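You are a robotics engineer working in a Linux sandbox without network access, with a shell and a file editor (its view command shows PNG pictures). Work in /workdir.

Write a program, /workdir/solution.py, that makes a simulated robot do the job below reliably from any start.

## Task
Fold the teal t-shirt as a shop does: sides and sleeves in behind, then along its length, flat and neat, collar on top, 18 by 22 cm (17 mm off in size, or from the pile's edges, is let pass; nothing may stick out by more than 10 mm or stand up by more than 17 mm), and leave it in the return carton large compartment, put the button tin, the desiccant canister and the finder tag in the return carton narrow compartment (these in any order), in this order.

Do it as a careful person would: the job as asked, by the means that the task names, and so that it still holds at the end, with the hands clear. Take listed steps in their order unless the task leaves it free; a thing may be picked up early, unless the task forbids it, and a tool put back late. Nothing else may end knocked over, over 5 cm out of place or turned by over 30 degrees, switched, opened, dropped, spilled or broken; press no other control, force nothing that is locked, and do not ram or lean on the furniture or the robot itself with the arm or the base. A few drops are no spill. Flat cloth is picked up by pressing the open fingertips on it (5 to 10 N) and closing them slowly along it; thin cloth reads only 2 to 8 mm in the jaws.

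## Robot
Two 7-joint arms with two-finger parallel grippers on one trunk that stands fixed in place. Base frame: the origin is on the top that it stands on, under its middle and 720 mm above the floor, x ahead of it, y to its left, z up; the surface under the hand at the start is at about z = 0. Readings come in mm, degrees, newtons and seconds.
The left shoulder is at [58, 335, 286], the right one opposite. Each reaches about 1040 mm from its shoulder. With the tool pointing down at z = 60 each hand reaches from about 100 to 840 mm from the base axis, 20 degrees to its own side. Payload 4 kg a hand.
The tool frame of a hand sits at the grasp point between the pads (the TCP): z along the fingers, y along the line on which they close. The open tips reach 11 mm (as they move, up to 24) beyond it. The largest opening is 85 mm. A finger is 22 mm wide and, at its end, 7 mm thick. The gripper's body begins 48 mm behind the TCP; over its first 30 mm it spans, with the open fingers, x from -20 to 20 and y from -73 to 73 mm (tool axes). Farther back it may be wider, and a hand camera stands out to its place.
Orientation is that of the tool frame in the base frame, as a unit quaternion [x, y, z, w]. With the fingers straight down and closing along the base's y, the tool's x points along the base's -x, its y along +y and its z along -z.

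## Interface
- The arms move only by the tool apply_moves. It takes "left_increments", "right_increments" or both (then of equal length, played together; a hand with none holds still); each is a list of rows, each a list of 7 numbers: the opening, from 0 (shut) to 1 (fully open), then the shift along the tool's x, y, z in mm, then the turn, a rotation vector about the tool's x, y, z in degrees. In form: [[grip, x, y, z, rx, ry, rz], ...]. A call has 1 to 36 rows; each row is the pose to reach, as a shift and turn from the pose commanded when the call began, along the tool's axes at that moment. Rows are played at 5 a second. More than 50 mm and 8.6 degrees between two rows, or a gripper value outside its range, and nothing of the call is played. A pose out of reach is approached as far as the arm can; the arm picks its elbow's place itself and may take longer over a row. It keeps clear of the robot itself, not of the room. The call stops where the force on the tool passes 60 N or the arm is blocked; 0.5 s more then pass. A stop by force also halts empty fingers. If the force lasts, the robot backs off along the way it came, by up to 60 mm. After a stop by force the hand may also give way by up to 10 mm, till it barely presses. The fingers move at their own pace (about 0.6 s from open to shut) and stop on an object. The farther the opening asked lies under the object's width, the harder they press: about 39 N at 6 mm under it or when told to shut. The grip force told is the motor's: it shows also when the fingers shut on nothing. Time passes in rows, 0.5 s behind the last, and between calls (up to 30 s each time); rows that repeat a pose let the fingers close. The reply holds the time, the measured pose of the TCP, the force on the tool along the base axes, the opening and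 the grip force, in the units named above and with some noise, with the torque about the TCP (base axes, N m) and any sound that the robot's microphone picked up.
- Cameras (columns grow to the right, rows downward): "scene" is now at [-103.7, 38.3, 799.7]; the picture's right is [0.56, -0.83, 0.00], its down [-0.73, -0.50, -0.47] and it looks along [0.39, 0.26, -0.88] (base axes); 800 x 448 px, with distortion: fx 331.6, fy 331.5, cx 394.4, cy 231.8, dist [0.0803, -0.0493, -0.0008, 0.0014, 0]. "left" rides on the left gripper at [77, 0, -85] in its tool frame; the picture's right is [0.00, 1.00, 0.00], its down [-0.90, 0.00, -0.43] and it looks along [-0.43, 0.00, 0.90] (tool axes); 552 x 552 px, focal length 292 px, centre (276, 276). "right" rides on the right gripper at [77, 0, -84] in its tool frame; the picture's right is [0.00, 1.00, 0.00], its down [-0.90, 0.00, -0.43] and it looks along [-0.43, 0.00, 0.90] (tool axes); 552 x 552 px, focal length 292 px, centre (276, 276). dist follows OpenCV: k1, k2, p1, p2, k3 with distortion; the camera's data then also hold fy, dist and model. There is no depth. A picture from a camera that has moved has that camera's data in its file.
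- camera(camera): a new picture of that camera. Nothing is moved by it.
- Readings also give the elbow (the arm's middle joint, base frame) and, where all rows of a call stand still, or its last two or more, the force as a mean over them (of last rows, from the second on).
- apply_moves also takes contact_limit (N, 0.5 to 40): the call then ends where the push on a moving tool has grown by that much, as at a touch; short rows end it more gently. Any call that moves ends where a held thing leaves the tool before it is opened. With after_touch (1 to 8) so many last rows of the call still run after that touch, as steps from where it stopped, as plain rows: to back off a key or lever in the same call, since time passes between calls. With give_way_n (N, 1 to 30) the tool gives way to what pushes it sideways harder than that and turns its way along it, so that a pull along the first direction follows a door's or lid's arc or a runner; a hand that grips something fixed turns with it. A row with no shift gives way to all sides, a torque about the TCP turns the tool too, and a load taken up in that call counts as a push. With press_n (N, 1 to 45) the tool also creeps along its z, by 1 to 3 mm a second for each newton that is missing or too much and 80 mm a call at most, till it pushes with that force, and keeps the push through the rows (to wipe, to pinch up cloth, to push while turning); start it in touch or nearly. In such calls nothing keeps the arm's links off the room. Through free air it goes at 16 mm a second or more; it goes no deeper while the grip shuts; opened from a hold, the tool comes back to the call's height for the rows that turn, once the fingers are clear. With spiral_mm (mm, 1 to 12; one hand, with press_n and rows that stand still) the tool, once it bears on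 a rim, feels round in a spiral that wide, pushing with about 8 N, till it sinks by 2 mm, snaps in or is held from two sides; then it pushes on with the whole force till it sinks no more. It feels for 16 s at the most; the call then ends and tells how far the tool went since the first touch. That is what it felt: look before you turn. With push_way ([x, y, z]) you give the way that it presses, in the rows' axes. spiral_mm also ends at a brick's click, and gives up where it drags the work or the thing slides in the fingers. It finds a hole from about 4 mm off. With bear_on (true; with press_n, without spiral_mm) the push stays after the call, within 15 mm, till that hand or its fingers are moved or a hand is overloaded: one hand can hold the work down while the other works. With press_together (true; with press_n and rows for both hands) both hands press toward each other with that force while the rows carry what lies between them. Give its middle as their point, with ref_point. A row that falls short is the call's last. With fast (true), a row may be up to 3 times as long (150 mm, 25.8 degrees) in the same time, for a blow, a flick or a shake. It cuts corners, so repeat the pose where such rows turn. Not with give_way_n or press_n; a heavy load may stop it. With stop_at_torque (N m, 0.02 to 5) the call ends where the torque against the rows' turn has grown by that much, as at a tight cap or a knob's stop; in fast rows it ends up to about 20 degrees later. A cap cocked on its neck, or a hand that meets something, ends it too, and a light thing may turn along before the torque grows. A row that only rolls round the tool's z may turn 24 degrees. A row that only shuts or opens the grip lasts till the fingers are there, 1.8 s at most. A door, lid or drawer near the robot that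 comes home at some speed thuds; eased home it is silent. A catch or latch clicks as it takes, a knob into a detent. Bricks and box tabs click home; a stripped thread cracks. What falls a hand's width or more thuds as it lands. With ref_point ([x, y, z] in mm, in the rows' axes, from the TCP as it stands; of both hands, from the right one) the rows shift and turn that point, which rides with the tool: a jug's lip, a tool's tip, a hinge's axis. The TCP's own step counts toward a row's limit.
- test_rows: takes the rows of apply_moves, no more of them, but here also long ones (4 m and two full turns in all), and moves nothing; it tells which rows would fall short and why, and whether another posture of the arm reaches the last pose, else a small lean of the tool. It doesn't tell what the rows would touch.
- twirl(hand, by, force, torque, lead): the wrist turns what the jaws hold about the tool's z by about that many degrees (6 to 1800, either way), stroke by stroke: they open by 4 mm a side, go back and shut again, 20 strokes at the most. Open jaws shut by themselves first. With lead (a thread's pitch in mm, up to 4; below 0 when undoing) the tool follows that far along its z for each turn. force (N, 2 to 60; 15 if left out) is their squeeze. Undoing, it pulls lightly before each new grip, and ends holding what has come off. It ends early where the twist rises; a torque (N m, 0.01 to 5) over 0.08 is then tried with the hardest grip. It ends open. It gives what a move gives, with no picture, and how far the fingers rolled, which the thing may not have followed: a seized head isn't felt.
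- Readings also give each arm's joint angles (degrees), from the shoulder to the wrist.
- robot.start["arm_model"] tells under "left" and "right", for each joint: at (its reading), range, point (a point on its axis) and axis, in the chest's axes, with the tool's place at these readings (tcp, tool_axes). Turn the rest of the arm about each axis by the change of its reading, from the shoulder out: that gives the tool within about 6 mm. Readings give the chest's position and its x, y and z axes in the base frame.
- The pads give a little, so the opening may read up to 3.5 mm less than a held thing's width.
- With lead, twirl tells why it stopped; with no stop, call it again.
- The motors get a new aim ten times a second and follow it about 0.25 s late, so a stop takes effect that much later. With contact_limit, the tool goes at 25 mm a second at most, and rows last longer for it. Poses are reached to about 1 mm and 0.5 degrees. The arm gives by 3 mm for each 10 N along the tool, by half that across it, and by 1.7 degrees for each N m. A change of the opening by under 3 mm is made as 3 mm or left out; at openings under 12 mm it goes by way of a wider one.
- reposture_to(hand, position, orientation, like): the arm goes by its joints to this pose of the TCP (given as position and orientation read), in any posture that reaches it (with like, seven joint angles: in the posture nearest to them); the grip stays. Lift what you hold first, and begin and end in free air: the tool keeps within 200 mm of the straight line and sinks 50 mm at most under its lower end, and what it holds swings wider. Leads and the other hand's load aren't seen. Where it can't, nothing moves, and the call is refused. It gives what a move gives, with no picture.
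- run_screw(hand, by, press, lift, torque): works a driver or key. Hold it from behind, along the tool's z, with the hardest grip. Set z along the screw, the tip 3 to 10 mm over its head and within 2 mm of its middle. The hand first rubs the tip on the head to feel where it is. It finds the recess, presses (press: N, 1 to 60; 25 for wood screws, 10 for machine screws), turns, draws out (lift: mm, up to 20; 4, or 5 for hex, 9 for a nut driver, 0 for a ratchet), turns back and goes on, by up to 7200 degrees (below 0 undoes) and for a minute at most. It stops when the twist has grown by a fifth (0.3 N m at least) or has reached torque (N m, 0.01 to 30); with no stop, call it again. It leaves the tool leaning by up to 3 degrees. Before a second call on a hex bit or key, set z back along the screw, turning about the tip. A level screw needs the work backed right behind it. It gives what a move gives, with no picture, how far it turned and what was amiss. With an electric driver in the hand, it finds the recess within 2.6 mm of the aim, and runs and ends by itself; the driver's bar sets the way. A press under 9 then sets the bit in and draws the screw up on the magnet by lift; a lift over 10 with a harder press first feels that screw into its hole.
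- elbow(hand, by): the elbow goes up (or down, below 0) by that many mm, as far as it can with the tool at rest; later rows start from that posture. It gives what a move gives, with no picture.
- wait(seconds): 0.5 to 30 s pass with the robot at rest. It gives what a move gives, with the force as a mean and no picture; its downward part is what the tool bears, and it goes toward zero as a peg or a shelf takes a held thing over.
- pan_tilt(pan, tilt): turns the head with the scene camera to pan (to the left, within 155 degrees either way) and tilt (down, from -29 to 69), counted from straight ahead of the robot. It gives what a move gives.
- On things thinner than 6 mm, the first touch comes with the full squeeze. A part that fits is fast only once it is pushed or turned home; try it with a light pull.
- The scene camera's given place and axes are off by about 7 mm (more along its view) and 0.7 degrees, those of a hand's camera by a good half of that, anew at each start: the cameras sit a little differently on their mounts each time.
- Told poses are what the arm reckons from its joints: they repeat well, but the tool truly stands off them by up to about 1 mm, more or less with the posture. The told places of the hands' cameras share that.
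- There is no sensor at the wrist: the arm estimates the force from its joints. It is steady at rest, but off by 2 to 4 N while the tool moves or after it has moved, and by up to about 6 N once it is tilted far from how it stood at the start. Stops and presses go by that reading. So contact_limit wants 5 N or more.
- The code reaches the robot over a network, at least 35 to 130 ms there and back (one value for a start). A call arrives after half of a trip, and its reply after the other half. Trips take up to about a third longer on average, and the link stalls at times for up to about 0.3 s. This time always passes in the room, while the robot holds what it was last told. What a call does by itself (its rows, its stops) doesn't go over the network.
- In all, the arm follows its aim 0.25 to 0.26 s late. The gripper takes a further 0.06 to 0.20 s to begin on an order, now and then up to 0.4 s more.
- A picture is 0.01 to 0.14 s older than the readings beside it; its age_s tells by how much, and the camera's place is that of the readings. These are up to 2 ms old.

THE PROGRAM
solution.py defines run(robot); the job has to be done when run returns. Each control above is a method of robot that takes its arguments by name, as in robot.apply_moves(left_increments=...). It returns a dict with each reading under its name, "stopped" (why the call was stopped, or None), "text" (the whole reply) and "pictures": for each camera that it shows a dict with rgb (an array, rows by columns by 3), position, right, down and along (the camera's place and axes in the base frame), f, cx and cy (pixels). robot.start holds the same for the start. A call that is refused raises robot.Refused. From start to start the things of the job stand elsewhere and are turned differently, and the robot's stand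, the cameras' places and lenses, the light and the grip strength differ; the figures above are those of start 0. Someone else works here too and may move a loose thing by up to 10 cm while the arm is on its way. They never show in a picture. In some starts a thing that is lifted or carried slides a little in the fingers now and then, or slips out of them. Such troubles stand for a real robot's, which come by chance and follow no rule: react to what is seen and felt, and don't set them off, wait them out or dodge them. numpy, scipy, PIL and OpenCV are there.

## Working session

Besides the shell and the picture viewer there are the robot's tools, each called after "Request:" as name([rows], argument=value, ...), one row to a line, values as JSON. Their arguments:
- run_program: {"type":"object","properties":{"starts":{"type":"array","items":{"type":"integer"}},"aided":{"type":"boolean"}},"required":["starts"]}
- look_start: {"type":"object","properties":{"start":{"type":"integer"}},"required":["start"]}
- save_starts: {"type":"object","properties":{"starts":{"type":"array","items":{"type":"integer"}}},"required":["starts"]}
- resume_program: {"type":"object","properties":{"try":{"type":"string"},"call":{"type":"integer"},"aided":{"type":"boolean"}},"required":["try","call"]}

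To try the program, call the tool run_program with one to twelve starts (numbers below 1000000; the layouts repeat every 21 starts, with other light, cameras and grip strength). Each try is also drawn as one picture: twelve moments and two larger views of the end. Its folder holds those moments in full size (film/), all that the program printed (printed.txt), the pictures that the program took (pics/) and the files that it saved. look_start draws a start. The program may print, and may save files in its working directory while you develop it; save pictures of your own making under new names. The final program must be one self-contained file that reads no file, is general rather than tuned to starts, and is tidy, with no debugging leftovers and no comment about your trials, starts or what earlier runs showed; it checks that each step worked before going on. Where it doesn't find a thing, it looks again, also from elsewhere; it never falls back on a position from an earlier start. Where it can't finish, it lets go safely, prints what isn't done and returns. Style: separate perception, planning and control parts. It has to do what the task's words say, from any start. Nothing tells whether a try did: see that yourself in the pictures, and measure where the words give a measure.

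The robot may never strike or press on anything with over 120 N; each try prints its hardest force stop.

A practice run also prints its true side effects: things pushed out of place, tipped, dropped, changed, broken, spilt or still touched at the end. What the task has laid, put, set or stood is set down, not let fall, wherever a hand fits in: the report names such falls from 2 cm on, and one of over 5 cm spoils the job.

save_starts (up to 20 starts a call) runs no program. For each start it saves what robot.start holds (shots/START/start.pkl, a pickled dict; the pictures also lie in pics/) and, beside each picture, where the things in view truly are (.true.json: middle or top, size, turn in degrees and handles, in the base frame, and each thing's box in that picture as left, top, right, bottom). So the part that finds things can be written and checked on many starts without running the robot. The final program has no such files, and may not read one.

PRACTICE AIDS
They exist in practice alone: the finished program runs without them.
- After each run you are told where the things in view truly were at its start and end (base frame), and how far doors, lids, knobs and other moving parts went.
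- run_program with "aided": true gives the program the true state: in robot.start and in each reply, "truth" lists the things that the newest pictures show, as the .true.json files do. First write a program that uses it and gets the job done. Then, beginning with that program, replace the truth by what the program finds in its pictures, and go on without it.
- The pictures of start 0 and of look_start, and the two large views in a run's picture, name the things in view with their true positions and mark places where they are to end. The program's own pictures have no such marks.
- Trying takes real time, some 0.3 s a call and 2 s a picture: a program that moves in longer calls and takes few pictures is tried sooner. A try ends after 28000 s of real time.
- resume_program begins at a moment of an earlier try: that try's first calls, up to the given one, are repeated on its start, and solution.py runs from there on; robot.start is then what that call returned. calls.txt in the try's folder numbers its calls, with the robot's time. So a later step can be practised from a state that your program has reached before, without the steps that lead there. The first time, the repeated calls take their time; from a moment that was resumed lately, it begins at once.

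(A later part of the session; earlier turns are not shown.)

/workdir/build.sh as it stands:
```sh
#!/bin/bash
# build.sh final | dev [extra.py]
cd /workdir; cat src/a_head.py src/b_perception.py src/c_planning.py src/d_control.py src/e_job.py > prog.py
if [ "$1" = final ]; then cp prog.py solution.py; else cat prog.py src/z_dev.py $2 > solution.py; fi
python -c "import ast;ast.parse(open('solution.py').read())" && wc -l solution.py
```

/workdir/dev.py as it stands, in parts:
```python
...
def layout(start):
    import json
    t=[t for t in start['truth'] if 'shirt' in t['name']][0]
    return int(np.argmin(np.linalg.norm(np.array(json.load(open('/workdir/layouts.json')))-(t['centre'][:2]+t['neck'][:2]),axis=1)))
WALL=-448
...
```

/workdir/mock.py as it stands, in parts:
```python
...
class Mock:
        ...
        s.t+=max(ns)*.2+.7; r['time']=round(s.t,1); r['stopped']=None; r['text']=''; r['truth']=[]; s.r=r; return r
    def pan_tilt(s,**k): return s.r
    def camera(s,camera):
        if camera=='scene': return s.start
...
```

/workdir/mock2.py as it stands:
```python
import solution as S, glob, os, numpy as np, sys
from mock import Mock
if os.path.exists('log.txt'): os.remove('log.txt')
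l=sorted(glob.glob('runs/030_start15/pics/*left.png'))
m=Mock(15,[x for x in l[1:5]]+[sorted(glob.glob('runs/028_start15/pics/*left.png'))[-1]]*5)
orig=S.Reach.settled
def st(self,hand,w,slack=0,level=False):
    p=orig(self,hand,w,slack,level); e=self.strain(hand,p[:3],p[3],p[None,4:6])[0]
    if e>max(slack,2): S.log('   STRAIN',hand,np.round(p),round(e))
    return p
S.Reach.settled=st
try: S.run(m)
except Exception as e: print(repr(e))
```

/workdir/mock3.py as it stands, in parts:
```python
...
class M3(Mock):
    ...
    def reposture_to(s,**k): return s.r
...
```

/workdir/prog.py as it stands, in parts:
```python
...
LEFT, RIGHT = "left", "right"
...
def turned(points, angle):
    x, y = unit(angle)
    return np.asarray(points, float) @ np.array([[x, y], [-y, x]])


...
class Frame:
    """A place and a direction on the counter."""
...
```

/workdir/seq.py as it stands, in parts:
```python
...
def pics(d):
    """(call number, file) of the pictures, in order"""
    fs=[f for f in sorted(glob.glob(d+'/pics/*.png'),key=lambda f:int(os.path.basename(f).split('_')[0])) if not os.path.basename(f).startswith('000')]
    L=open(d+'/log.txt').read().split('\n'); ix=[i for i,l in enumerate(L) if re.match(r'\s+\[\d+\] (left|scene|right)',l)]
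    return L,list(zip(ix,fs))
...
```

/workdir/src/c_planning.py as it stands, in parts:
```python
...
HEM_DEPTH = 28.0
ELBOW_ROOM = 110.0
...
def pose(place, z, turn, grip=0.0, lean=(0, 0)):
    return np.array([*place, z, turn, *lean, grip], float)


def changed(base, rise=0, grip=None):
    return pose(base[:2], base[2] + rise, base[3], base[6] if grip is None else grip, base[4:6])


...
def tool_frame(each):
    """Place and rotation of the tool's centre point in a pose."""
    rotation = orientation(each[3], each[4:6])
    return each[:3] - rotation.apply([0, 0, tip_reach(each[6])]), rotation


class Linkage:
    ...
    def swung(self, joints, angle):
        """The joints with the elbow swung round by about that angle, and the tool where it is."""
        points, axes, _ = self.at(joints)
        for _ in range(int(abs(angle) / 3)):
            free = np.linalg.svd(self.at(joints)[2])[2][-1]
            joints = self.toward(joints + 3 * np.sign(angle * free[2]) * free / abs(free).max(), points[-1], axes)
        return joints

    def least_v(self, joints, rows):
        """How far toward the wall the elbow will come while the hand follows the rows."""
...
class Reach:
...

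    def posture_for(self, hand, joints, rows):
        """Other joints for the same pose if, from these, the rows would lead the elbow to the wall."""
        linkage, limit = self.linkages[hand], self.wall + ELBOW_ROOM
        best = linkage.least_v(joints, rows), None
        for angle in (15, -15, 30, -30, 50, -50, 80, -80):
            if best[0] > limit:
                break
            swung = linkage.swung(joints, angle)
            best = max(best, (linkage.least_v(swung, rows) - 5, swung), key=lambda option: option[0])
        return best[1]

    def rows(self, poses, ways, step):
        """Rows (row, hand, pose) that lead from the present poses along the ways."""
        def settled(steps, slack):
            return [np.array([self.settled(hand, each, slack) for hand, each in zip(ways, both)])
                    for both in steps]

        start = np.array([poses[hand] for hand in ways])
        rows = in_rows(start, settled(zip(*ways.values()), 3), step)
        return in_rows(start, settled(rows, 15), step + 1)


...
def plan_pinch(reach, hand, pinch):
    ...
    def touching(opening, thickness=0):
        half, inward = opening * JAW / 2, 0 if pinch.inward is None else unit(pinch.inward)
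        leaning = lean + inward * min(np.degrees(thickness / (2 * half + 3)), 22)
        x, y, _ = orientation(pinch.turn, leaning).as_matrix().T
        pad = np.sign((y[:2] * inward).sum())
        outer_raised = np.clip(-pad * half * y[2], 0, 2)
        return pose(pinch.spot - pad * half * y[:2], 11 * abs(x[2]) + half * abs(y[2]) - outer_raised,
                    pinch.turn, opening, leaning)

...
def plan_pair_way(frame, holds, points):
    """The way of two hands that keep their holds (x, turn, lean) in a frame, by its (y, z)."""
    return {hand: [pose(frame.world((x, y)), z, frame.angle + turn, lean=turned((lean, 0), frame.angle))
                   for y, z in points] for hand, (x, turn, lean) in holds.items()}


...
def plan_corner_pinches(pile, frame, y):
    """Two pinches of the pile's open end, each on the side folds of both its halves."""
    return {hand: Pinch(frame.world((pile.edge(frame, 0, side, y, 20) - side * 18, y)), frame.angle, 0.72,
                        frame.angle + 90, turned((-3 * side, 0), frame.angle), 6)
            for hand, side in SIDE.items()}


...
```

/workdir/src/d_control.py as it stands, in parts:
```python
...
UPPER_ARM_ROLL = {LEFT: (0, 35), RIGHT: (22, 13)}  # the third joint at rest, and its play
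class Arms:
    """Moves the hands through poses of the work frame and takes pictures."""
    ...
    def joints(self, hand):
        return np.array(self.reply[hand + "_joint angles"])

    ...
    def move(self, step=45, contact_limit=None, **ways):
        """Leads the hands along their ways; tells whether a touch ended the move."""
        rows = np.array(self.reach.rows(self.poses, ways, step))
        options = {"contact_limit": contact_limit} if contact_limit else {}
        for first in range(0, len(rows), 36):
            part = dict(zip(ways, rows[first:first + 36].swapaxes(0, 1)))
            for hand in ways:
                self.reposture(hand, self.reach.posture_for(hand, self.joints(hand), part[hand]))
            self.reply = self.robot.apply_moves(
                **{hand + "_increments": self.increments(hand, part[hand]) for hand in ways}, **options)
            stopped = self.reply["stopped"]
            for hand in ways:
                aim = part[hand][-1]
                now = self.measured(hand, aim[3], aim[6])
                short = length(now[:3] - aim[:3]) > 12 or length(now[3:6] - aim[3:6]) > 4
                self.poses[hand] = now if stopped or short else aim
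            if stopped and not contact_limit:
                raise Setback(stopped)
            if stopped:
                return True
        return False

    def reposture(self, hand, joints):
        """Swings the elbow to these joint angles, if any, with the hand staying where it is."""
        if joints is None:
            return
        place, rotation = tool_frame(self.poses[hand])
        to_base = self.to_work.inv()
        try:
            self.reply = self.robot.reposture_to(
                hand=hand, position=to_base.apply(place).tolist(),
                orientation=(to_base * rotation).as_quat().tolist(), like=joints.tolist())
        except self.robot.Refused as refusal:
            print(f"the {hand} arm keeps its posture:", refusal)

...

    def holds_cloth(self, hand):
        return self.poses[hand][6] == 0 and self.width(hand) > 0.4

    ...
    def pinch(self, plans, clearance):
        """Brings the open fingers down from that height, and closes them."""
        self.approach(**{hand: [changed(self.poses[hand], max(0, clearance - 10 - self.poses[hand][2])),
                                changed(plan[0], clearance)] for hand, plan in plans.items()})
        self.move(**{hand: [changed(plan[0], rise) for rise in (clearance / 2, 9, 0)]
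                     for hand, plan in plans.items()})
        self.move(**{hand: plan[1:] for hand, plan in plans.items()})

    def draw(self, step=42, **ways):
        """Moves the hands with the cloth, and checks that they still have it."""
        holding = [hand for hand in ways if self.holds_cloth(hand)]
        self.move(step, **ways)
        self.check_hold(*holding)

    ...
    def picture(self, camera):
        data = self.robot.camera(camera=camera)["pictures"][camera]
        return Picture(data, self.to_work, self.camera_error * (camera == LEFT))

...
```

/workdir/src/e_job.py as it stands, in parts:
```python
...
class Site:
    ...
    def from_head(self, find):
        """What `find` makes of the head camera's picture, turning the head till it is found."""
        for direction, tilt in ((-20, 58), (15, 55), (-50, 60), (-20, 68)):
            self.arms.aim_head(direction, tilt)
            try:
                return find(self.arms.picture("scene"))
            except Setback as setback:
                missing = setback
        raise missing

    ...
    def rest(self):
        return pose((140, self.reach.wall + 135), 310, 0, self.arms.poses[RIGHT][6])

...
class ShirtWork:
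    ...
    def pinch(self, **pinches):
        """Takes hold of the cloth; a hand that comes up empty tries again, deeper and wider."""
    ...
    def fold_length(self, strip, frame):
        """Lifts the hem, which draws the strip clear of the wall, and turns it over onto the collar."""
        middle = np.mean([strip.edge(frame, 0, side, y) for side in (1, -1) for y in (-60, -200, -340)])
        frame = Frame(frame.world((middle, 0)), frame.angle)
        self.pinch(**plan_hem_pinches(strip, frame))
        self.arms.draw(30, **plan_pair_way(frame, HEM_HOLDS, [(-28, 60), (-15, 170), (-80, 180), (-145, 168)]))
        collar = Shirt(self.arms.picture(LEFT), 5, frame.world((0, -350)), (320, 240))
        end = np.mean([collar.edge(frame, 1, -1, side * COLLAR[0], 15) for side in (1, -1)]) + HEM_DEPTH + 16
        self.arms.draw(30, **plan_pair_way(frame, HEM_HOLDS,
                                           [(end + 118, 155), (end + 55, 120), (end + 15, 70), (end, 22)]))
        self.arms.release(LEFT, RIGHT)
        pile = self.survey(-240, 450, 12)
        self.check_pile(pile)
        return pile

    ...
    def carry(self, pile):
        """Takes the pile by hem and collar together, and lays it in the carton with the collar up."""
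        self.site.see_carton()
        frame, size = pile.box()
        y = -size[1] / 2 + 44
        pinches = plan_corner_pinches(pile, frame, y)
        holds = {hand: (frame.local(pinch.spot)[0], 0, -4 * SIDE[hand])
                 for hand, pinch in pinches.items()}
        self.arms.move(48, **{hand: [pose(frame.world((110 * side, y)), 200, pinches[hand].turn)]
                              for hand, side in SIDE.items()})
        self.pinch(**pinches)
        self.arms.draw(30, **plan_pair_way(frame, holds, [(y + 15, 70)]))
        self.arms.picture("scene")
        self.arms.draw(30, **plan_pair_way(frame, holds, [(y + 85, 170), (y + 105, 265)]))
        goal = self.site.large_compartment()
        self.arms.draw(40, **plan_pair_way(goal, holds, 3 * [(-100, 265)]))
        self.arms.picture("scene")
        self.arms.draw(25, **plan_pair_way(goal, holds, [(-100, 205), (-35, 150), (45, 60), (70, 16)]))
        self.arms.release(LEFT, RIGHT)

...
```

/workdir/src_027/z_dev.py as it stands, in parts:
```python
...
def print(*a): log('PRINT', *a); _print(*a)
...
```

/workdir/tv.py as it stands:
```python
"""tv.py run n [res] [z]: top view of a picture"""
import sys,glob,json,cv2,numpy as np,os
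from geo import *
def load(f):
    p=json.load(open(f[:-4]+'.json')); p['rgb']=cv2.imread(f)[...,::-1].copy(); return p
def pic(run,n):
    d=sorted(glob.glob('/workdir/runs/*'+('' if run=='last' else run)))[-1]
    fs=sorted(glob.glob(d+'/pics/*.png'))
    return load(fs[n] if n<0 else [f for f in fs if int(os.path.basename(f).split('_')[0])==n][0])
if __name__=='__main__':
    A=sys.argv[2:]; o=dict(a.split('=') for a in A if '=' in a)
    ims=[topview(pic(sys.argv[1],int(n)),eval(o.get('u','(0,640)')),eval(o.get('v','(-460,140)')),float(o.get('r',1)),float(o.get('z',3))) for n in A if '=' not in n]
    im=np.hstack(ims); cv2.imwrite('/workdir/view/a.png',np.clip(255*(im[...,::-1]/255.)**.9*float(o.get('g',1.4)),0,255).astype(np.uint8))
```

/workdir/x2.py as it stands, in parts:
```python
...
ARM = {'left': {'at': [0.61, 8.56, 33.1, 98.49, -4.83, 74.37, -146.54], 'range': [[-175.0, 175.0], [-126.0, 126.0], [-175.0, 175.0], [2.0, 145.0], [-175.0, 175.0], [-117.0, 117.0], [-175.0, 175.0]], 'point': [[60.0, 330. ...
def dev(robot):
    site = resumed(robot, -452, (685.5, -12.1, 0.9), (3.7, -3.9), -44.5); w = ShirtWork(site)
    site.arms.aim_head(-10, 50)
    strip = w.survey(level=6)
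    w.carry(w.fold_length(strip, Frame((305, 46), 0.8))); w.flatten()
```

```bash
cd /workdir && python - <<'E'
p='src/c_planning.py'; s=open(p).read()
a=s.index('    def posture_for'); b=s.index('    def rows(self, poses')
s=s[:a]+'''    def swing_for(self, hand, joints, rows):
        """By how much to swing the elbow round first, so that the rows don't lead it to the wall."""
        linkage, options = self.linkages[hand], []
        for angle in (0, 15, -15, 30, -30, 45, -45, 75, -75):
            least = linkage.least_v(linkage.swung(joints, angle), rows)
            if least > self.wall + ELBOW_ROOM:
                return angle
            options.append((least - abs(angle) / 3, angle))
        return max(options)[1]

'''+s[b:]
open(p,'w').write(s)
p='src/d_control.py'; s=open(p).read()
s=s.replace("self.reposture(hand, self.reach.posture_for(hand, self.joints(hand), part[hand]))","self.swing(hand, self.reach.swing_for(hand, self.joints(hand), part[hand]))")
a=s.index('    def reposture'); b=s.index('    def holds_cloth')
s=s[:a]+'''    def swing(self, hand, angle):
        """Swings the elbow round in small steps, with the hand staying where it is."""
        place, rotation = tool_frame(self.poses[hand])
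        to_base, steps = self.to_work.inv(), int(np.ceil(abs(angle) / 20))
        for _ in range(steps):
            like = self.reach.linkages[hand].swung(self.joints(hand), angle / steps)
            try:
                self.reply = self.robot.reposture_to(hand=hand, position=to_base.apply(place).tolist(),
                                                     orientation=(to_base * rotation).as_quat().tolist(),
                                                     like=like.tolist())
            except self.robot.Refused as refusal:
                return print(f"the {hand} arm keeps its posture:", refusal)

    def unwind(self, hand):
        """Brings the elbow back to its usual side, if the arm has wound itself up."""
        usual, play = UPPER_ARM_ROLL[hand]
        if abs(usual - self.joints(hand)[2]) > play:
            self.swing(hand, usual - self.joints(hand)[2])

'''+s[b:]
open(p,'w').write(s)
p='src/e_job.py'; s=open(p).read()
s=s.replace("pose((140, self.reach.wall + 135), 310, 0, self.arms.poses[RIGHT][6])","pose((70, self.reach.wall + 130), 230, 0, self.arms.poses[RIGHT][6], (-17, 0))")
open(p,'w').write(s)
s=open('mock.py').read()
s=s.replace("    def pan_tilt(s,**k): return s.r","    def pan_tilt(s,**k): return s.r\n    def reposture_to(s,**k): return s.r")
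open('mock.py','w').write(s)
E
./build.sh dev x2.py; python mock2.py
```

```text
1250 solution.py
pile 183x219 rag 5
pile 204x233 rag 11
```

Request:
resume_program(try="028_start15", call=73, aided=true)

```text
start 15: the program ran to its end; ended at 235 s after 36 calls; force stops 0; side effects: none; picture: runs/032_start15/film.png
truly, at the start (base frame, mm): return carton large compartment top [518.0, 451.0, 4.0], turned -135.0 degrees; teal t-shirt middle [155.0, 125.0, 26.0], its own corners (two of the hem, then the upper outer ends) [[150.0, 107.0, 1.0], [206.0, 144.0, 1.0], [240.0, 168.0, 5.0], [85.0, 55.0, 1.0]], the middle of its top edge [270.0, 131.0, 1.0], 24% lying open; button tin middle [289.0, 440.0, 10.0], turned 89.0 degrees; return carton narrow compartment top [402.0, 567.0, 4.0], turned -135.0 degrees; desiccant canister middle [331.0, 630.0, 17.0], turned -127.0 degrees; finder tag middle [399.0, 709.0, 11.0], turned -155.0 degrees; return carton middle [496.0, 473.0, 18.0], turned -135.0 degrees
truly, at the end (base frame, mm): return carton large compartment top [515.0, 448.0, 4.0], turned -135.0 degrees; teal t-shirt middle [534.0, 453.0, 20.0], its own corners (two of the hem, then the upper outer ends) [[410.0, 492.0, 24.0], [450.0, 525.0, 24.0], [545.0, 452.0, 40.0], [557.0, 490.0, 18.0]], the middle of its top edge [560.0, 516.0, 36.0], 25% lying open; button tin middle [289.0, 440.0, 10.0], turned 89.0 degrees; return carton narrow compartment top [400.0, 564.0, 4.0], turned -135.0 degrees; finder tag middle [399.0, 709.0, 11.0], turned -155.0 degrees; return carton middle [493.0, 469.0, 18.0], turned -135.0 degrees; grey plug middle [784.0, 482.0, 7.0], turned -135.0 degrees
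truly, parts that move: power unit switch turns from -14 (shut) to 14 (open) degrees: -14 at the start, -14 to -14 on the way, -14 at the end
pile 182x221 rag 5
the right arm keeps its posture: it found no way there; nothing moved
pile 186x221 rag 9
```

```bash
cd /workdir && cat runs/032_start15/log.txt | cut -c1-200 | sed -n '4,5p;13,50p'; tail -22 runs/032_start15/joints.txt | cut -d' ' -f1,2,4 | paste - -; cat > mp.py <<'E'
"""mp.py run idx...: the run's own pictures side by side (index into its camera calls); idx:x0,y0,x1,y1 crops"""
import sys,glob,cv2,numpy as np
from seq import pics
L,P=pics('runs/'+sys.argv[1]); 
fs=sorted(glob.glob('runs/'+sys.argv[1]+'/pics/*.png')); T=[]
for a in sys.argv[2:]:
    i,_,c=a.partition(':'); im=cv2.imread(fs[int(i)])
    if c: x0,y0,x1,y1=eval(c); im=im[y0:y1,x0:x1]
    im=cv2.resize(im,(im.shape[1]*448//im.shape[0],448),interpolation=cv2.INTER_CUBIC).astype(float)
    T.append(np.clip(im*105/np.median(im),0,255).astype(np.uint8))
cv2.imwrite('view/a.png',np.hstack(T))
E
ls runs/032_start15/pics/*.png; rm -f view/a.png; python mp.py 032_start15 -4:300,120,560,360 -3:300,60,560,300 -2:130,60,430,360 -1:130,60,430,360
```

```text
[2 3 t=166.3] look<survey 6 L[304,-111,459] t-90 l[0,-10] w0.0 F[1,-1,1] | R[67,-324,230] t-1 l[-17,0] w30.0 F[0,1,-2] 
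[3 4 t=167.8] swing<unwind reposture_to L[304,-111,458] t-90 l[0,-10] w0.0 F[1,-1,0] | R[67,-322,230] t-1 l[-17,0] w30.0 F[0,1,-2] 
     [11] left k [[282,-103,190],[326,-105,182],[242,-205,17],[366,-190,22]] neck [312,-292,2] top 190.0 open 0.28
[12 90 t=185.1] draw<fold_length 10 L[366,-265,22] t-0 l[-10,0] w6.4 F[1,-2,0] | R[253,-267,22] t0 l[9,0] w4.5 F[0,-1,1] 
[13 106 t=186.9] release<fold_length 5 L[365,-264,118] t-0 l[-10,0] w34.4 F[2,-1,0] | R[253,-267,117] t0 l[9,0] w34.4 F[0,0,0] 
[14 114 t=190.5] look<survey 12 L[303,-141,329] t-91 l[0,-10] w0.0 F[2,-2,-1] | R[67,-323,230] t-0 l[-17,0] w34.4 F[0,2,-1] 
[15 115 t=191.9] swing<unwind reposture_to L[304,-141,329] t-91 l[0,-10] w0.0 F[2,-2,-1] | R[67,-323,230] t-0 l[-17,0] w34.4 F[0,2,-1] 
     [16] left k [[281,-302,5],[332,-295,4],[242,-211,14],[364,-196,20]] neck [313,-295,2] top 43.0 open 0.24
PRINT pile 182x221 rag 5
[17 121 t=194.5] look<see_carton 9 L[686,40,359] t-91 l[0,-10] w0.0 F[2,0,-1] | R[67,-323,230] t-0 l[-17,0] w34.4 F[0,2,0] 
     [18] left k [[281,-302,5],[332,-295,4],[242,-211,14],[364,-196,20]] neck [313,-295,2] top 43.0 open 0.24
[19 128 t=198.5] carry<dev 12 L[420,-264,201] t0 l[0,0] w0.0 F[2,-1,0] | R[199,-265,200] t0 l[0,0] w0.0 F[1,0,-1] 
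[20 133 t=200.7] pinch<carry 4 L[379,-295,125] t-0 l[-3,5] w61.6 F[1,-2,-2] | R[241,-295,124] t0 l[3,5] w61.6 F[0,0,0] 
[21 141 t=202.3] pinch<carry 5 L[380,-294,5] t0 l[-3,6] w61.9 F[1,-1,2] | R[241,-295,5] t0 l[3,6] w61.9 F[0,-2,2] 
PRINT the right arm keeps its posture: it found no way there; nothing moved
[22 169 t=204.5] pinch<carry 7 L[379,-266,6] t0 l[-3,15] w4.5 F[2,0,7] | R[243,-266,5] t-1 l[4,15] w8.1 F[1,-2,8] 
[23 187 t=206.0] draw<carry 3 L[379,-249,71] t0 l[-4,0] w4.5 F[2,-2,-2] | R[240,-249,70] t0 l[4,0] w7.6 F[0,-2,-1] 
     [24] scene k [[274,-262,77],[334,-271,79],[243,-211,22],[365,-192,24]] neck [316,-268,68] top 98.0 open 0.21
[25 216 t=209.3] draw<carry 9 L[379,-158,266] t0 l[-4,0] w4.5 F[1,-1,-2] | R[240,-159,265] t0 l[4,0] w7.3 F[-1,-1,-1] 
[26 239 t=212.4] draw<carry 12 L[756,-148,267] t0 l[-4,0] w4.5 F[1,-2,-1] | R[617,-150,265] t0 l[30,0] w7.3 F[0,-1,-1] 
     [27] scene k [[647,-162,280],[725,-180,277],[754,-194,122],[742,-122,185]] neck [795,-156,198] top 295.0 open 0.13
[28 275 t=216.2] draw<carry 15 L[755,22,19] t0 l[-4,0] w4.5 F[1,-1,2] | R[617,20,16] t-3 l[24,12] w7.3 F[-1,0,-1] 
[29 293 t=218.8] release<carry 6 L[755,20,112] t-0 l[-4,0] w34.4 F[1,-2,-1] | R[617,20,110] t-3 l[27,12] w34.4 F[1,0,-2] 
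[30 299 t=222.9] look<flatten 15 L[686,7,300] t-91 l[0,-10] w0.0 F[1,-1,0] | R[67,-322,230] t-1 l[-17,0] w33.9 F[0,0,-1] 
     [31] left k [[642,49,31],[697,46,28],[729,-118,56],[745,-52,24]] neck [788,-47,35] top 67.0 open 0.26
[32 351 t=230.9] flatten<dev 36 L[651,-19,13] t-75 l[0,0] w42.3 F[0,-1,-1] | R[67,-322,229] t-1 l[-17,0] w33.9 F[0,0,-1] 
[33 366 t=233.3] flatten<dev 9 L[705,-42,122] t-75 l[0,0] w42.3 F[2,-1,-1] | R[67,-322,229] t-1 l[-17,0] w33.9 F[0,0,-1] 
[34 370 t=234.9] look<flatten 5 L[686,8,300] t-90 l[0,-10] w0.0 F[2,-2,-1] | R[67,-322,229] t-1 l[-17,0] w33.9 F[0,0,-1] 
     [35] left k [[638,58,24],[689,53,24],[705,-66,40],[740,-47,18]] neck [761,-31,36] top 59.0 open 0.25
PRINT pile 186x221 rag 9
7 pinch Rq[92,34,8,93,8,44,-46]e[-25,-106,633]	8 pinch Rq[93,46,10,98,7,27,-48]e[14,-52,578]
9 pinch Rq[91,44,10,102,8,25,-46]e[16,-67,587]	10 draw Rq[75,21,6,106,5,41,-28]e[-59,-205,679]
12 draw Rq[46,35,0,117,0,19,-1]e[52,-275,630]	13 release Rq[48,24,2,112,-1,35,0]e[-20,-273,670]
14 look Rq[40,11,4,107,2,78,7]e[-110,-288,699]	15 swing Rq[52,11,17,108,0,78,10]e[-107,-271,698]
17 look Rq[52,11,17,108,0,78,10]e[-107,-271,698]	19 carry Rq[57,16,14,104,-4,60,3]e[-74,-256,690]
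20 pinch Rq[47,26,12,107,-16,46,20]e[-3,-275,663]	21 pinch Rq[42,40,6,112,-22,27,27]e[78,-295,609]
22 pinch Rq[32,41,-3,111,-28,30,35]e[75,-341,605]	23 draw Rq[60,31,16,111,-13,36,9]e[19,-226,647]
25 draw Rq[76,17,20,90,-5,70,-10]e[-78,-216,687]	26 draw Rq[61,54,20,33,-13,65,-6]e[139,-186,531]
28 draw Rq[66,75,12,30,-18,49,-12]e[190,-131,394]	29 release Rq[68,66,15,34,-20,51,-12]e[166,-129,452]
30 look Rq[54,11,20,108,-1,78,11]e[-106,-267,698]	32 flatten Rq[54,11,20,108,-1,78,11]e[-105,-268,698]
33 flatten Rq[54,11,20,108,-1,78,11]e[-105,-268,698]	34 look Rq[54,11,20,108,-1,78,11]e[-105,-268,698]
runs/032_start15/pics/098_left.png
runs/032_start15/pics/104_left.png
runs/032_start15/pics/110_left.png
runs/032_start15/pics/116_left.png
runs/032_start15/pics/118_left.png
runs/032_start15/pics/126_scene.png
runs/032_start15/pics/129_scene.png
runs/032_start15/pics/133_left.png
runs/032_start15/pics/138_left.png
```

View /workdir/view/a.png

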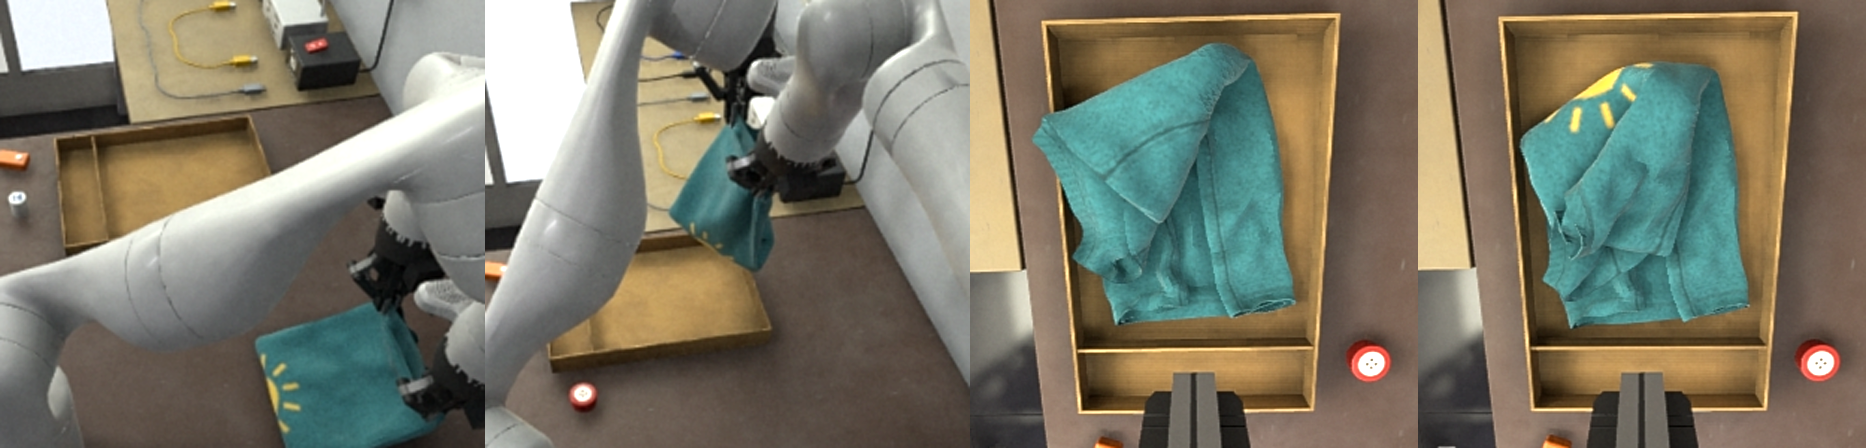

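```bash
cd /workdir && python - <<'E'
p='src/d_control.py'; s=open(p).read()
s=s.replace('''        self.move(**{hand: [changed(plan[0], rise) for rise in (clearance / 2, 9, 0)]
''','''        for hand, plan in plans.items():
            rows = self.reach.rows(self.poses, {hand: plan}, 45)
            self.swing(hand, self.reach.swing_for(hand, self.joints(hand), [row[0] for row in rows]))
        self.move(**{hand: [changed(plan[0], rise) for rise in (clearance / 2, 9, 0)]
''')
s=s.replace('''                self.swing(hand, self.reach.swing_for(hand, self.joints(hand), part[hand]))
''','''                if self.poses[hand][2] > 40:
                    self.swing(hand, self.reach.swing_for(hand, self.joints(hand), part[hand]))
''')
open(p,'w').write(s)
p='src/c_planning.py'; s=open(p).read()
s=s.replace("side * 18, y)), frame.angle, 0.72,","side * 22, y)), frame.angle, 0.86,")
open(p,'w').write(s)
p='src/e_job.py'; s=open(p).read()
s=s.replace("y = -size[1] / 2 + 44","y = -size[1] / 2 + 58").replace("[(y + 15, 70)]))\n        self.arms.picture(\"scene\")","[(y + 15, 70)]))\n        self.arms.picture(LEFT), self.arms.picture(RIGHT)")
s=s.replace("(45, 60), (70, 16)]","(30, 60), (56, 16)]").replace("(-100, 205), (-35, 150)","(-100, 190), (-40, 140)")
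open(p,'w').write(s)
d=open('x2.py').read()
d=d.replace("def dev(robot):",'''_mv = Arms.move
def _move(s, *a, **k):
    if getattr(s, 'watch', 0) and 'left' in k and len(k['left']) > 7 and k['left'][-1][6] == 0:
        n = len(k['left'])
        for i, j in ((0, 4), (4, 6), (6, n)):
            r = _mv(s, **{h: [changed(x, -1.5) for x in w[i:j]] for h, w in k.items()}); s.picture(LEFT); s.picture(RIGHT)
        return r
    return _mv(s, *a, **k)
Arms.move = _move
def dev(robot):''').replace("w.carry(w.fold_length(strip, Frame((305, 46), 0.8)));","pile = w.fold_length(strip, Frame((305, 46), 0.8)); site.arms.watch = 1; w.carry(pile); site.arms.watch = 0;")
open('x3.py','w').write(d)
E
./build.sh dev x3.py
```

```text
1263 solution.py
```

Request:
resume_program(try="028_start15", call=73, aided=true)

```text
start 15: the program ran to its end; ended at 239 s after 46 calls; force stops 0; side effects: none; picture: runs/033_start15/film.png
truly, at the start (base frame, mm): return carton large compartment top [518.0, 451.0, 4.0], turned -135.0 degrees; teal t-shirt middle [155.0, 125.0, 26.0], its own corners (two of the hem, then the upper outer ends) [[150.0, 107.0, 1.0], [206.0, 144.0, 1.0], [240.0, 168.0, 5.0], [85.0, 55.0, 1.0]], the middle of its top edge [270.0, 131.0, 1.0], 24% lying open; button tin middle [289.0, 440.0, 10.0], turned 89.0 degrees; return carton narrow compartment top [402.0, 567.0, 4.0], turned -135.0 degrees; desiccant canister middle [331.0, 630.0, 17.0], turned -127.0 degrees; finder tag middle [399.0, 709.0, 11.0], turned -155.0 degrees; return carton middle [496.0, 473.0, 18.0], turned -135.0 degrees
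truly, at the end (base frame, mm): return carton large compartment top [518.0, 451.0, 4.0], turned -135.0 degrees; teal t-shirt middle [503.0, 462.0, 18.0], its own corners (two of the hem, then the upper outer ends) [[406.0, 523.0, 15.0], [434.0, 551.0, 18.0], [461.0, 418.0, 26.0], [535.0, 503.0, 18.0]], the middle of its top edge [453.0, 522.0, 31.0], 23% lying open; button tin middle [289.0, 440.0, 10.0], turned 89.0 degrees; return carton narrow compartment top [402.0, 567.0, 4.0], turned -135.0 degrees; desiccant canister middle [331.0, 630.0, 17.0], turned -127.0 degrees; finder tag middle [399.0, 709.0, 11.0], turned -155.0 degrees; return carton middle [496.0, 473.0, 18.0], turned -135.0 degrees; grey plug middle [784.0, 482.0, 7.0], turned -135.0 degrees
truly, parts that move: power unit switch turns from -14 (shut) to 14 (open) degrees: -14 at the start, -14 to -14 on the way, -14 at the end
pile 183x220 rag 7
pile 175x202 rag 5
```

```bash
cd /workdir && cat runs/033_start15/log.txt | cut -c1-170 | sed -n '16,52p' | grep -v "right k"; ls runs/033_start15/pics/*.png | xargs -n1 basename | paste -s; rm -f view/a.png; python - <<'E'
import glob,cv2,numpy as np
fs=sorted(glob.glob('runs/033_start15/pics/*.png'))
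def g(i,c):
    im=cv2.imread(fs[i])[c[1]:c[3],c[0]:c[2]]; im=cv2.resize(im,(330,330),interpolation=cv2.INTER_CUBIC); return np.clip(im*1.9,0,255).astype(np.uint8)
c=(146,190,406,450)
A=[g(i,c) for i in (-11,-9,-7,-5)]+[g(-2,(130,60,430,360))]; B=[g(i,c) for i in (-10,-8,-6,-4)]+[g(-1,(130,60,430,360))]
cv2.imwrite('view/a.png',np.vstack([np.hstack(A),np.hstack(B)]))
E
```

```text
[14 242 t=190.9] _move<look 12 L[304,-141,328] t-91 l[0,-10] w0.0 F[1,-2,0] | R[67,-323,230] t-0 l[-17,0] w33.6 F[1,1,0] 
[15 244 t=192.0] swing<unwind reposture_to L[304,-141,328] t-91 l[0,-10] w0.0 F[1,-2,0] | R[67,-323,230] t-0 l[-17,0] w33.6 F[1,1,0] 
[16 246 t=193.2] swing<unwind reposture_to L[304,-141,328] t-91 l[0,-10] w0.0 F[1,-2,0] | R[67,-323,230] t-0 l[-17,0] w33.6 F[1,0,0] 
     [17] left k [[283,-297,4],[332,-290,5],[243,-206,14],[365,-190,20]] neck [315,-289,2] top 37.0 open 0.24
PRINT pile 183x220 rag 7
[18 255 t=196.6] _move<look 9 L[686,38,360] t-91 l[0,-10] w0.0 F[1,0,0] | R[67,-323,230] t-0 l[-17,0] w33.6 F[1,0,0] 
     [19] left k [[283,-297,4],[332,-290,5],[243,-206,14],[365,-190,20]] neck [315,-289,2] top 37.0 open 0.24
[20 264 t=200.0] _move<carry 12 L[420,-244,201] t1 l[0,0] w0.0 F[2,-2,-2] | R[201,-248,200] t1 l[0,0] w0.0 F[0,0,0] 
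[21 266 t=201.4] _move<pinch 4 L[379,-281,124] t1 l[-3,5] w73.6 F[4,1,2] | R[243,-284,121] t1 l[3,5] w72.8 F[-2,-2,-2] 
[22 269 t=202.8] swing<pinch reposture_to L[378,-281,124] t1 l[-4,4] w73.6 F[4,1,1] | R[243,-284,123] t1 l[3,5] w72.8 F[-1,-3,-2] 
[23 283 t=204.4] _move<pinch 5 L[379,-281,5] t2 l[-4,5] w73.9 F[3,2,3] | R[244,-283,4] t1 l[3,5] w73.1 F[-2,-2,2] 
[24 323 t=205.8] _move<pinch 4 L[379,-265,4] t2 l[-3,8] w38.4 F[5,2,4] | R[245,-269,4] t1 l[3,8] w40.0 F[-2,-6,6] 
     [25] left k [[279,-298,11],[337,-291,9],[245,-211,11],[366,-196,20]] neck [317,-289,5] top 35.0 open 0.23
[27 372 t=207.6] _move<pinch 2 L[378,-257,4] t2 l[-4,12] w22.7 F[4,1,4] | R[245,-260,4] t1 l[3,13] w24.4 F[-2,-4,6] 
     [28] left k [[278,-285,11],[339,-281,13],[245,-211,11],[366,-196,20]] neck [317,-278,11] top 42.0 open 0.22
[30 441 t=209.6] _move<pinch 3 L[379,-245,5] t2 l[-3,18] w8.4 F[4,3,8] | R[246,-249,5] t1 l[4,18] w7.6 F[-2,-5,13] 
     [31] left k [[279,-264,7],[335,-273,15],[244,-209,11],[363,-190,20]] neck [318,-259,9] top 45.0 open 0.21
[33 470 t=211.8] _move<draw 3 L[378,-229,70] t1 l[-4,0] w7.6 F[1,-2,0] | R[243,-232,70] t1 l[4,0] w6.7 F[0,-1,0] 
     [34] left k [[274,-247,76],[332,-249,84],[242,-206,33],[363,-188,29]] neck [316,-237,76] top 111.0 open 0.18
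[36 536 t=214.4] _move<draw 9 L[376,-139,266] t1 l[-4,0] w7.6 F[1,-1,-1] | R[241,-142,265] t1 l[4,0] w6.7 F[0,-1,-1] 
[37 612 t=217.4] _move<draw 12 L[752,-149,266] t0 l[-4,0] w7.6 F[-2,-2,-1] | R[619,-150,263] t0 l[30,0] w6.7 F[3,1,0] 
     [38] scene k [[644,-166,281],[705,-168,282],[626,-151,221],[736,-129,204]] neck [688,-156,275] top 306.0 open 0.07
[39 690 t=221.4] _move<draw 16 L[753,7,19] t0 l[-4,0] w8.1 F[0,-3,4] | R[618,6,17] t-1 l[27,3] w6.7 F[2,1,1] 
[40 704 t=223.4] _move<release 6 L[752,7,113] t0 l[-4,0] w33.9 F[1,-1,0] | R[617,6,111] t-0 l[30,3] w33.9 F[1,-1,-1] 
[41 711 t=227.2] _move<look 15 L[686,7,300] t-91 l[0,-10] w0.0 F[1,-1,0] | R[67,-323,230] t-1 l[-17,0] w33.9 F[1,0,-1] 
     [42] left k [[656,79,17],[697,82,20],[627,-32,29],[733,-25,20]] neck [691,49,30] top 55.0 open 0.23
[43 867 t=235.2] _move<flatten 36 L[640,13,14] t-89 l[0,0] w42.8 F[1,-2,2] | R[67,-323,230] t-1 l[-17,0] w33.9 F[0,0,-1] 
[44 885 t=237.4] _move<flatten 8 L[686,-17,121] t-89 l[0,0] w42.8 F[2,0,-2] | R[67,-323,230] t-1 l[-17,0] w33.9 F[0,0,-1] 
[45 888 t=239.0] _move<look 5 L[685,8,300] t-90 l[0,-10] w0.0 F[1,-1,-2] | R[67,-323,230] t-1 l[-17,0] w33.9 F[0,0,-1] 
     [46] left k [[657,83,15],[697,83,18],[622,-30,26],[734,-23,18]] neck [689,49,31] top 46.0 open 0.23
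PRINT pile 175x202 rag 5
098_left.png	104_left.png	110_left.png	117_left.png	120_left.png	126_left.png	127_right.png	130_left.png	131_right.png	133_left.png	134_right.png	136_left.png	137_right.png	140_scene.png	144_left.png	149_left.png
```

View /workdir/view/a.png

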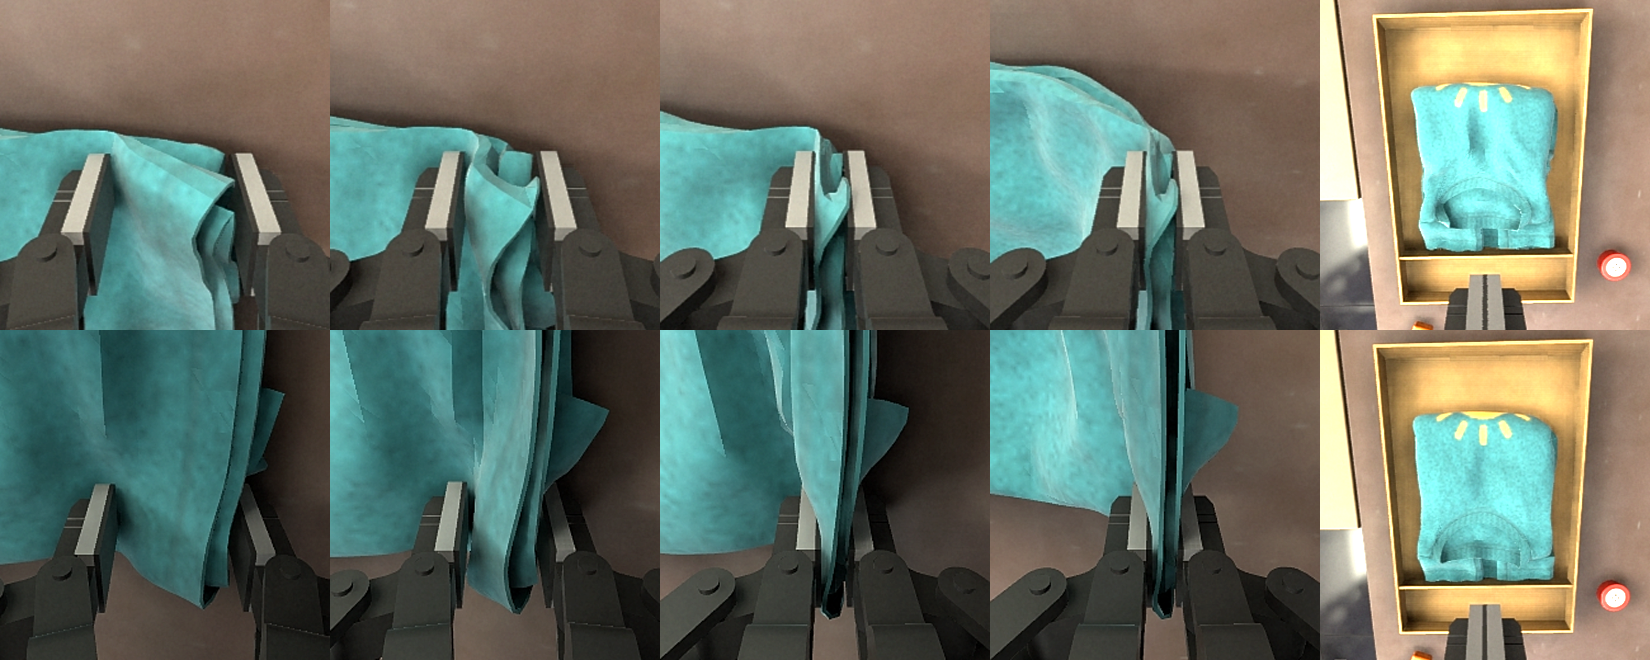

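```bash
cd /workdir && ls runs/033_start15/film; rm -f view/a.png; python - <<'E'
import glob,cv2,numpy as np
fs=sorted(glob.glob('runs/033_start15/pics/*.png')); F=cv2.imread('runs/033_start15/film.png'); ff=sorted(glob.glob('runs/033_start15/film/*'))
def g(im,c,k=1.7):
    im=im[c[1]:c[3],c[0]:c[2]]; im=cv2.resize(im,(im.shape[1]*450//im.shape[0],450),interpolation=cv2.INTER_CUBIC); return np.clip(im*k,0,255).astype(np.uint8)
print(cv2.imread(ff[-1]).shape)
cv2.imwrite('view/a.png',np.hstack([g(cv2.imread(fs[-3]),(360,100,520,280)),g(cv2.imread(ff[-1]),(300,150,480,290)),g(cv2.imread(fs[-2]),(180,110,380,310),1.4)]))
E
```

```text
00_163s.png
01_175s.png
02_175s.png
03_185s.png
04_197s.png
05_197s.png
06_208s.png
07_208s.png
08_218s.png
09_235s.png
10_235s.png
11_239s.png
(400, 640, 3)
```

View /workdir/view/a.png

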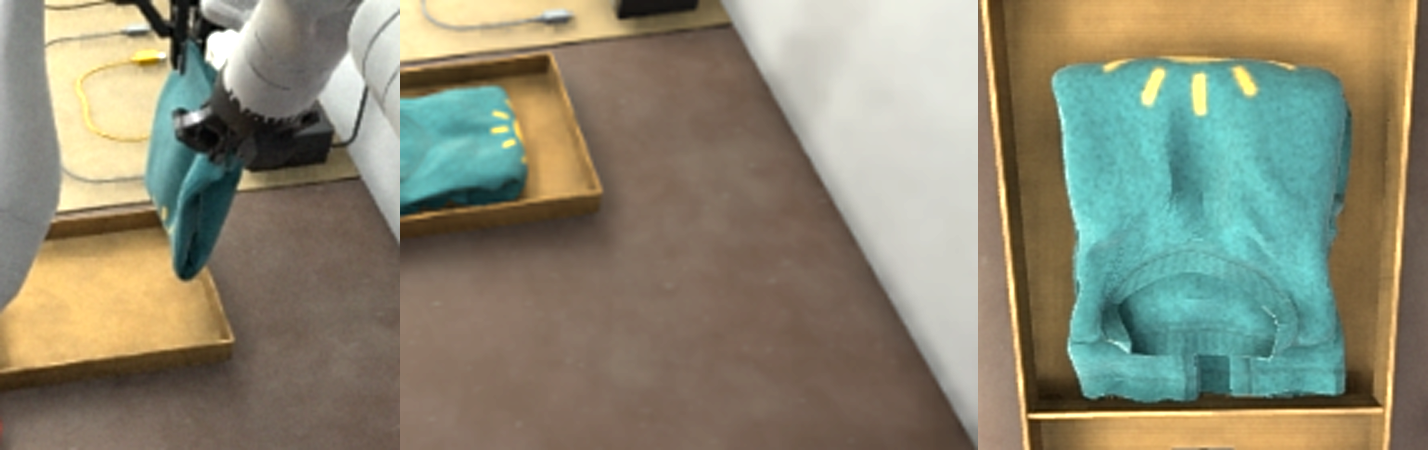

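```bash
cd /workdir && python - <<'E'
p='src/c_planning.py'; s=open(p).read()
s=s.replace("11 * abs(x[2]) + half * abs(y[2]) - outer_raised,\n                    pinch.turn, opening, leaning)","11 * abs(x[2]) + half * abs(y[2]) - outer_raised - thickness / 2,\n                    pinch.turn, opening, leaning)")
s=s.replace("turned((-3 * side, 0), frame.angle), 6)","turned((-3 * side, 0), frame.angle), 5)")
open(p,'w').write(s)
p='src/e_job.py'; s=open(p).read()
s=s.replace("+ HEM_DEPTH + 16","+ HEM_DEPTH + 32")
s=s.replace("        self.arms.picture(LEFT), self.arms.picture(RIGHT)\n","")
s=s.replace("3 * [(-100, 265)]","3 * [(-175, 265)]").replace("[(-100, 190), (-40, 140), (30, 60), (56, 16)]","[(-175, 190), (-70, 165), (10, 115), (55, 55), (68, 18)]")
s=s.replace('''        self.arms.picture("scene")
        self.arms.draw(25, **plan_pair_way(goal, holds, [(-175, 190), (-70, 165), (10, 115), (55, 55), (68, 18)]))
''','''        self.arms.picture("scene")
        self.arms.draw(25, **plan_pair_way(goal, holds, [(-175, 190), (-70, 165), (10, 115), (55, 55), (68, 18)]))
        self.arms.picture(LEFT)
''')
open(p,'w').write(s)
import json; L=json.load(open('layouts.json')); print(type(L), str(L)[:600])
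E
./build.sh dev x2.py
```

```text
<class 'list'> [[139.0, 152.0, 254.0, 140.0], [219.0, 156.0, 333.0, 174.0], [181.0, 120.0, 286.0, 168.0], [173.0, 160.0, 277.0, 210.0], [135.0, 116.0, 235.0, 173.0], [221.0, 153.0, 336.0, 142.0], [221.0, 209.0, 325.0, 258.0], [144.0, 123.0, 255.0, 151.0], [162.0, 138.0, 265.0, 189.0], [218.0, 227.0, 327.0, 267.0], [199.0, 129.0, 299.0, 185.0], [176.0, 159.0, 274.0, 218.0], [218.0, 131.0, 333.0, 130.0], [201.0, 180.0, 301.0, 238.0], [223.0, 164.0, 317.0, 230.0], [155.0, 125.0, 270.0, 131.0], [204.0, 151.0, 309.0, 200.0], [135.0, 156.0, 237.0, 208.0], [219.0, 171.0, 315.0, 234.0], [229.0, 179.0, 336.0, 220.0],
1254 solution.py
```

Request:
resume_program(try="028_start15", call=73, aided=true)

```text
start 15: the program ran to its end; ended at 238 s after 37 calls; force stops 0; side effects: none; picture: runs/034_start15/film.png
truly, at the start (base frame, mm): return carton large compartment top [518.0, 451.0, 4.0], turned -135.0 degrees; teal t-shirt middle [155.0, 125.0, 26.0], its own corners (two of the hem, then the upper outer ends) [[150.0, 107.0, 1.0], [206.0, 144.0, 1.0], [240.0, 168.0, 5.0], [85.0, 55.0, 1.0]], the middle of its top edge [270.0, 131.0, 1.0], 24% lying open; button tin middle [289.0, 440.0, 10.0], turned 89.0 degrees; return carton narrow compartment top [402.0, 567.0, 4.0], turned -135.0 degrees; desiccant canister middle [331.0, 630.0, 17.0], turned -127.0 degrees; finder tag middle [399.0, 709.0, 11.0], turned -155.0 degrees; return carton middle [496.0, 473.0, 18.0], turned -135.0 degrees
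truly, at the end (base frame, mm): return carton large compartment top [518.0, 451.0, 4.0], turned -135.0 degrees; teal t-shirt middle [510.0, 459.0, 15.0], its own corners (two of the hem, then the upper outer ends) [[411.0, 512.0, 15.0], [442.0, 540.0, 20.0], [455.0, 419.0, 18.0], [540.0, 511.0, 13.0]], the middle of its top edge [437.0, 524.0, 10.0], 25% lying open; button tin middle [289.0, 440.0, 10.0], turned 89.0 degrees; return carton narrow compartment top [402.0, 567.0, 4.0], turned -135.0 degrees; desiccant canister middle [331.0, 630.0, 17.0], turned -127.0 degrees; finder tag middle [399.0, 709.0, 11.0], turned -155.0 degrees; return carton middle [496.0, 473.0, 18.0], turned -135.0 degrees; grey plug middle [784.0, 482.0, 7.0], turned -135.0 degrees
truly, parts that move: power unit switch turns from -14 (shut) to 14 (open) degrees: -14 at the start, -14 to -14 on the way, -14 at the end
pile 181x230 rag 9
pile 170x214 rag 7
```

```bash
cd /workdir && cat runs/034_start15/log.txt | cut -c1-170 | sed -n '17,52p' | grep -v "right k\|swing\|look<"; rm -f view/a.png; python mp.py 034_start15 -6:160,70,390,300 -4:360,100,520,280 -3:0,0,552,552 -2:150,80,410,340 -1:150,80,410,340
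```

```text
     [17] left k [[281,-281,6],[330,-277,4],[243,-204,14],[367,-187,19]] neck [313,-289,2] top 36.0 open 0.25
PRINT pile 181x230 rag 9
     [19] left k [[281,-281,6],[330,-277,4],[243,-204,14],[367,-187,19]] neck [313,-289,2] top 36.0 open 0.25
[20 278 t=199.1] carry<dev 12 L[423,-243,201] t1 l[0,0] w0.0 F[1,-1,-1] | R[203,-248,200] t1 l[0,0] w0.0 F[0,0,-1] 
[21 280 t=200.5] pinch<carry 4 L[381,-280,120] t1 l[-3,4] w73.1 F[4,1,-1] | R[245,-283,120] t1 l[3,4] w73.9 F[-2,-3,-1] 
[23 298 t=203.9] pinch<carry 5 L[381,-280,4] t1 l[-4,4] w73.6 F[2,2,6] | R[247,-283,4] t1 l[4,4] w74.8 F[-2,-2,7] 
[24 387 t=206.9] pinch<carry 9 L[382,-246,5] t2 l[-3,18] w7.6 F[5,1,12] | R[250,-248,6] t-0 l[4,18] w8.1 F[-1,-4,14] 
[25 435 t=208.2] draw<carry 3 L[379,-228,70] t1 l[-4,0] w7.3 F[1,-1,-2] | R[246,-231,70] t1 l[4,0] w7.3 F[1,1,-1] 
[26 498 t=210.7] draw<carry 9 L[378,-138,266] t1 l[-4,0] w7.3 F[1,-1,0] | R[244,-142,265] t1 l[4,0] w7.3 F[1,0,-2] 
[27 531 t=213.8] draw<carry 12 L[752,-223,266] t-0 l[-3,-3] w7.3 F[-1,-3,0] | R[619,-225,264] t-3 l[27,12] w7.3 F[1,0,-1] 
     [28] scene k [[639,-238,298],[704,-237,284],[624,-216,219],[734,-206,204]] neck [682,-235,276] top 303.0 open 0.07
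[29 579 t=219.5] draw<carry 19 L[753,20,22] t0 l[-4,0] w7.3 F[-1,-2,5] | R[619,19,20] t-1 l[27,6] w7.3 F[0,1,1] 
     [30] left k [[639,9,54],[705,6,41],[625,-23,18],[742,-19,12]] neck [682,11,32] top 60.0 open 0.2
[31 594 t=221.6] release<carry 6 L[752,19,115] t0 l[-4,0] w34.4 F[1,0,0] | R[618,19,113] t-2 l[30,6] w33.9 F[0,-1,-1] 
     [33] left k [[653,71,15],[694,68,22],[623,-25,19],[742,-21,13]] neck [680,59,12] top 47.0 open 0.25
[34 637 t=233.7] flatten<dev 36 L[641,3,14] t-87 l[0,0] w42.0 F[2,-2,1] | R[67,-323,230] t-0 l[-17,0] w33.9 F[0,0,-1] 
[35 651 t=235.9] flatten<dev 8 L[688,-27,121] t-87 l[0,0] w42.0 F[1,0,0] | R[67,-323,230] t-1 l[-17,0] w33.9 F[0,0,-1] 
     [37] left k [[653,71,15],[694,69,20],[618,-25,18],[743,-21,13]] neck [680,62,10] top 37.0 open 0.25
PRINT pile 170x214 rag 7
```

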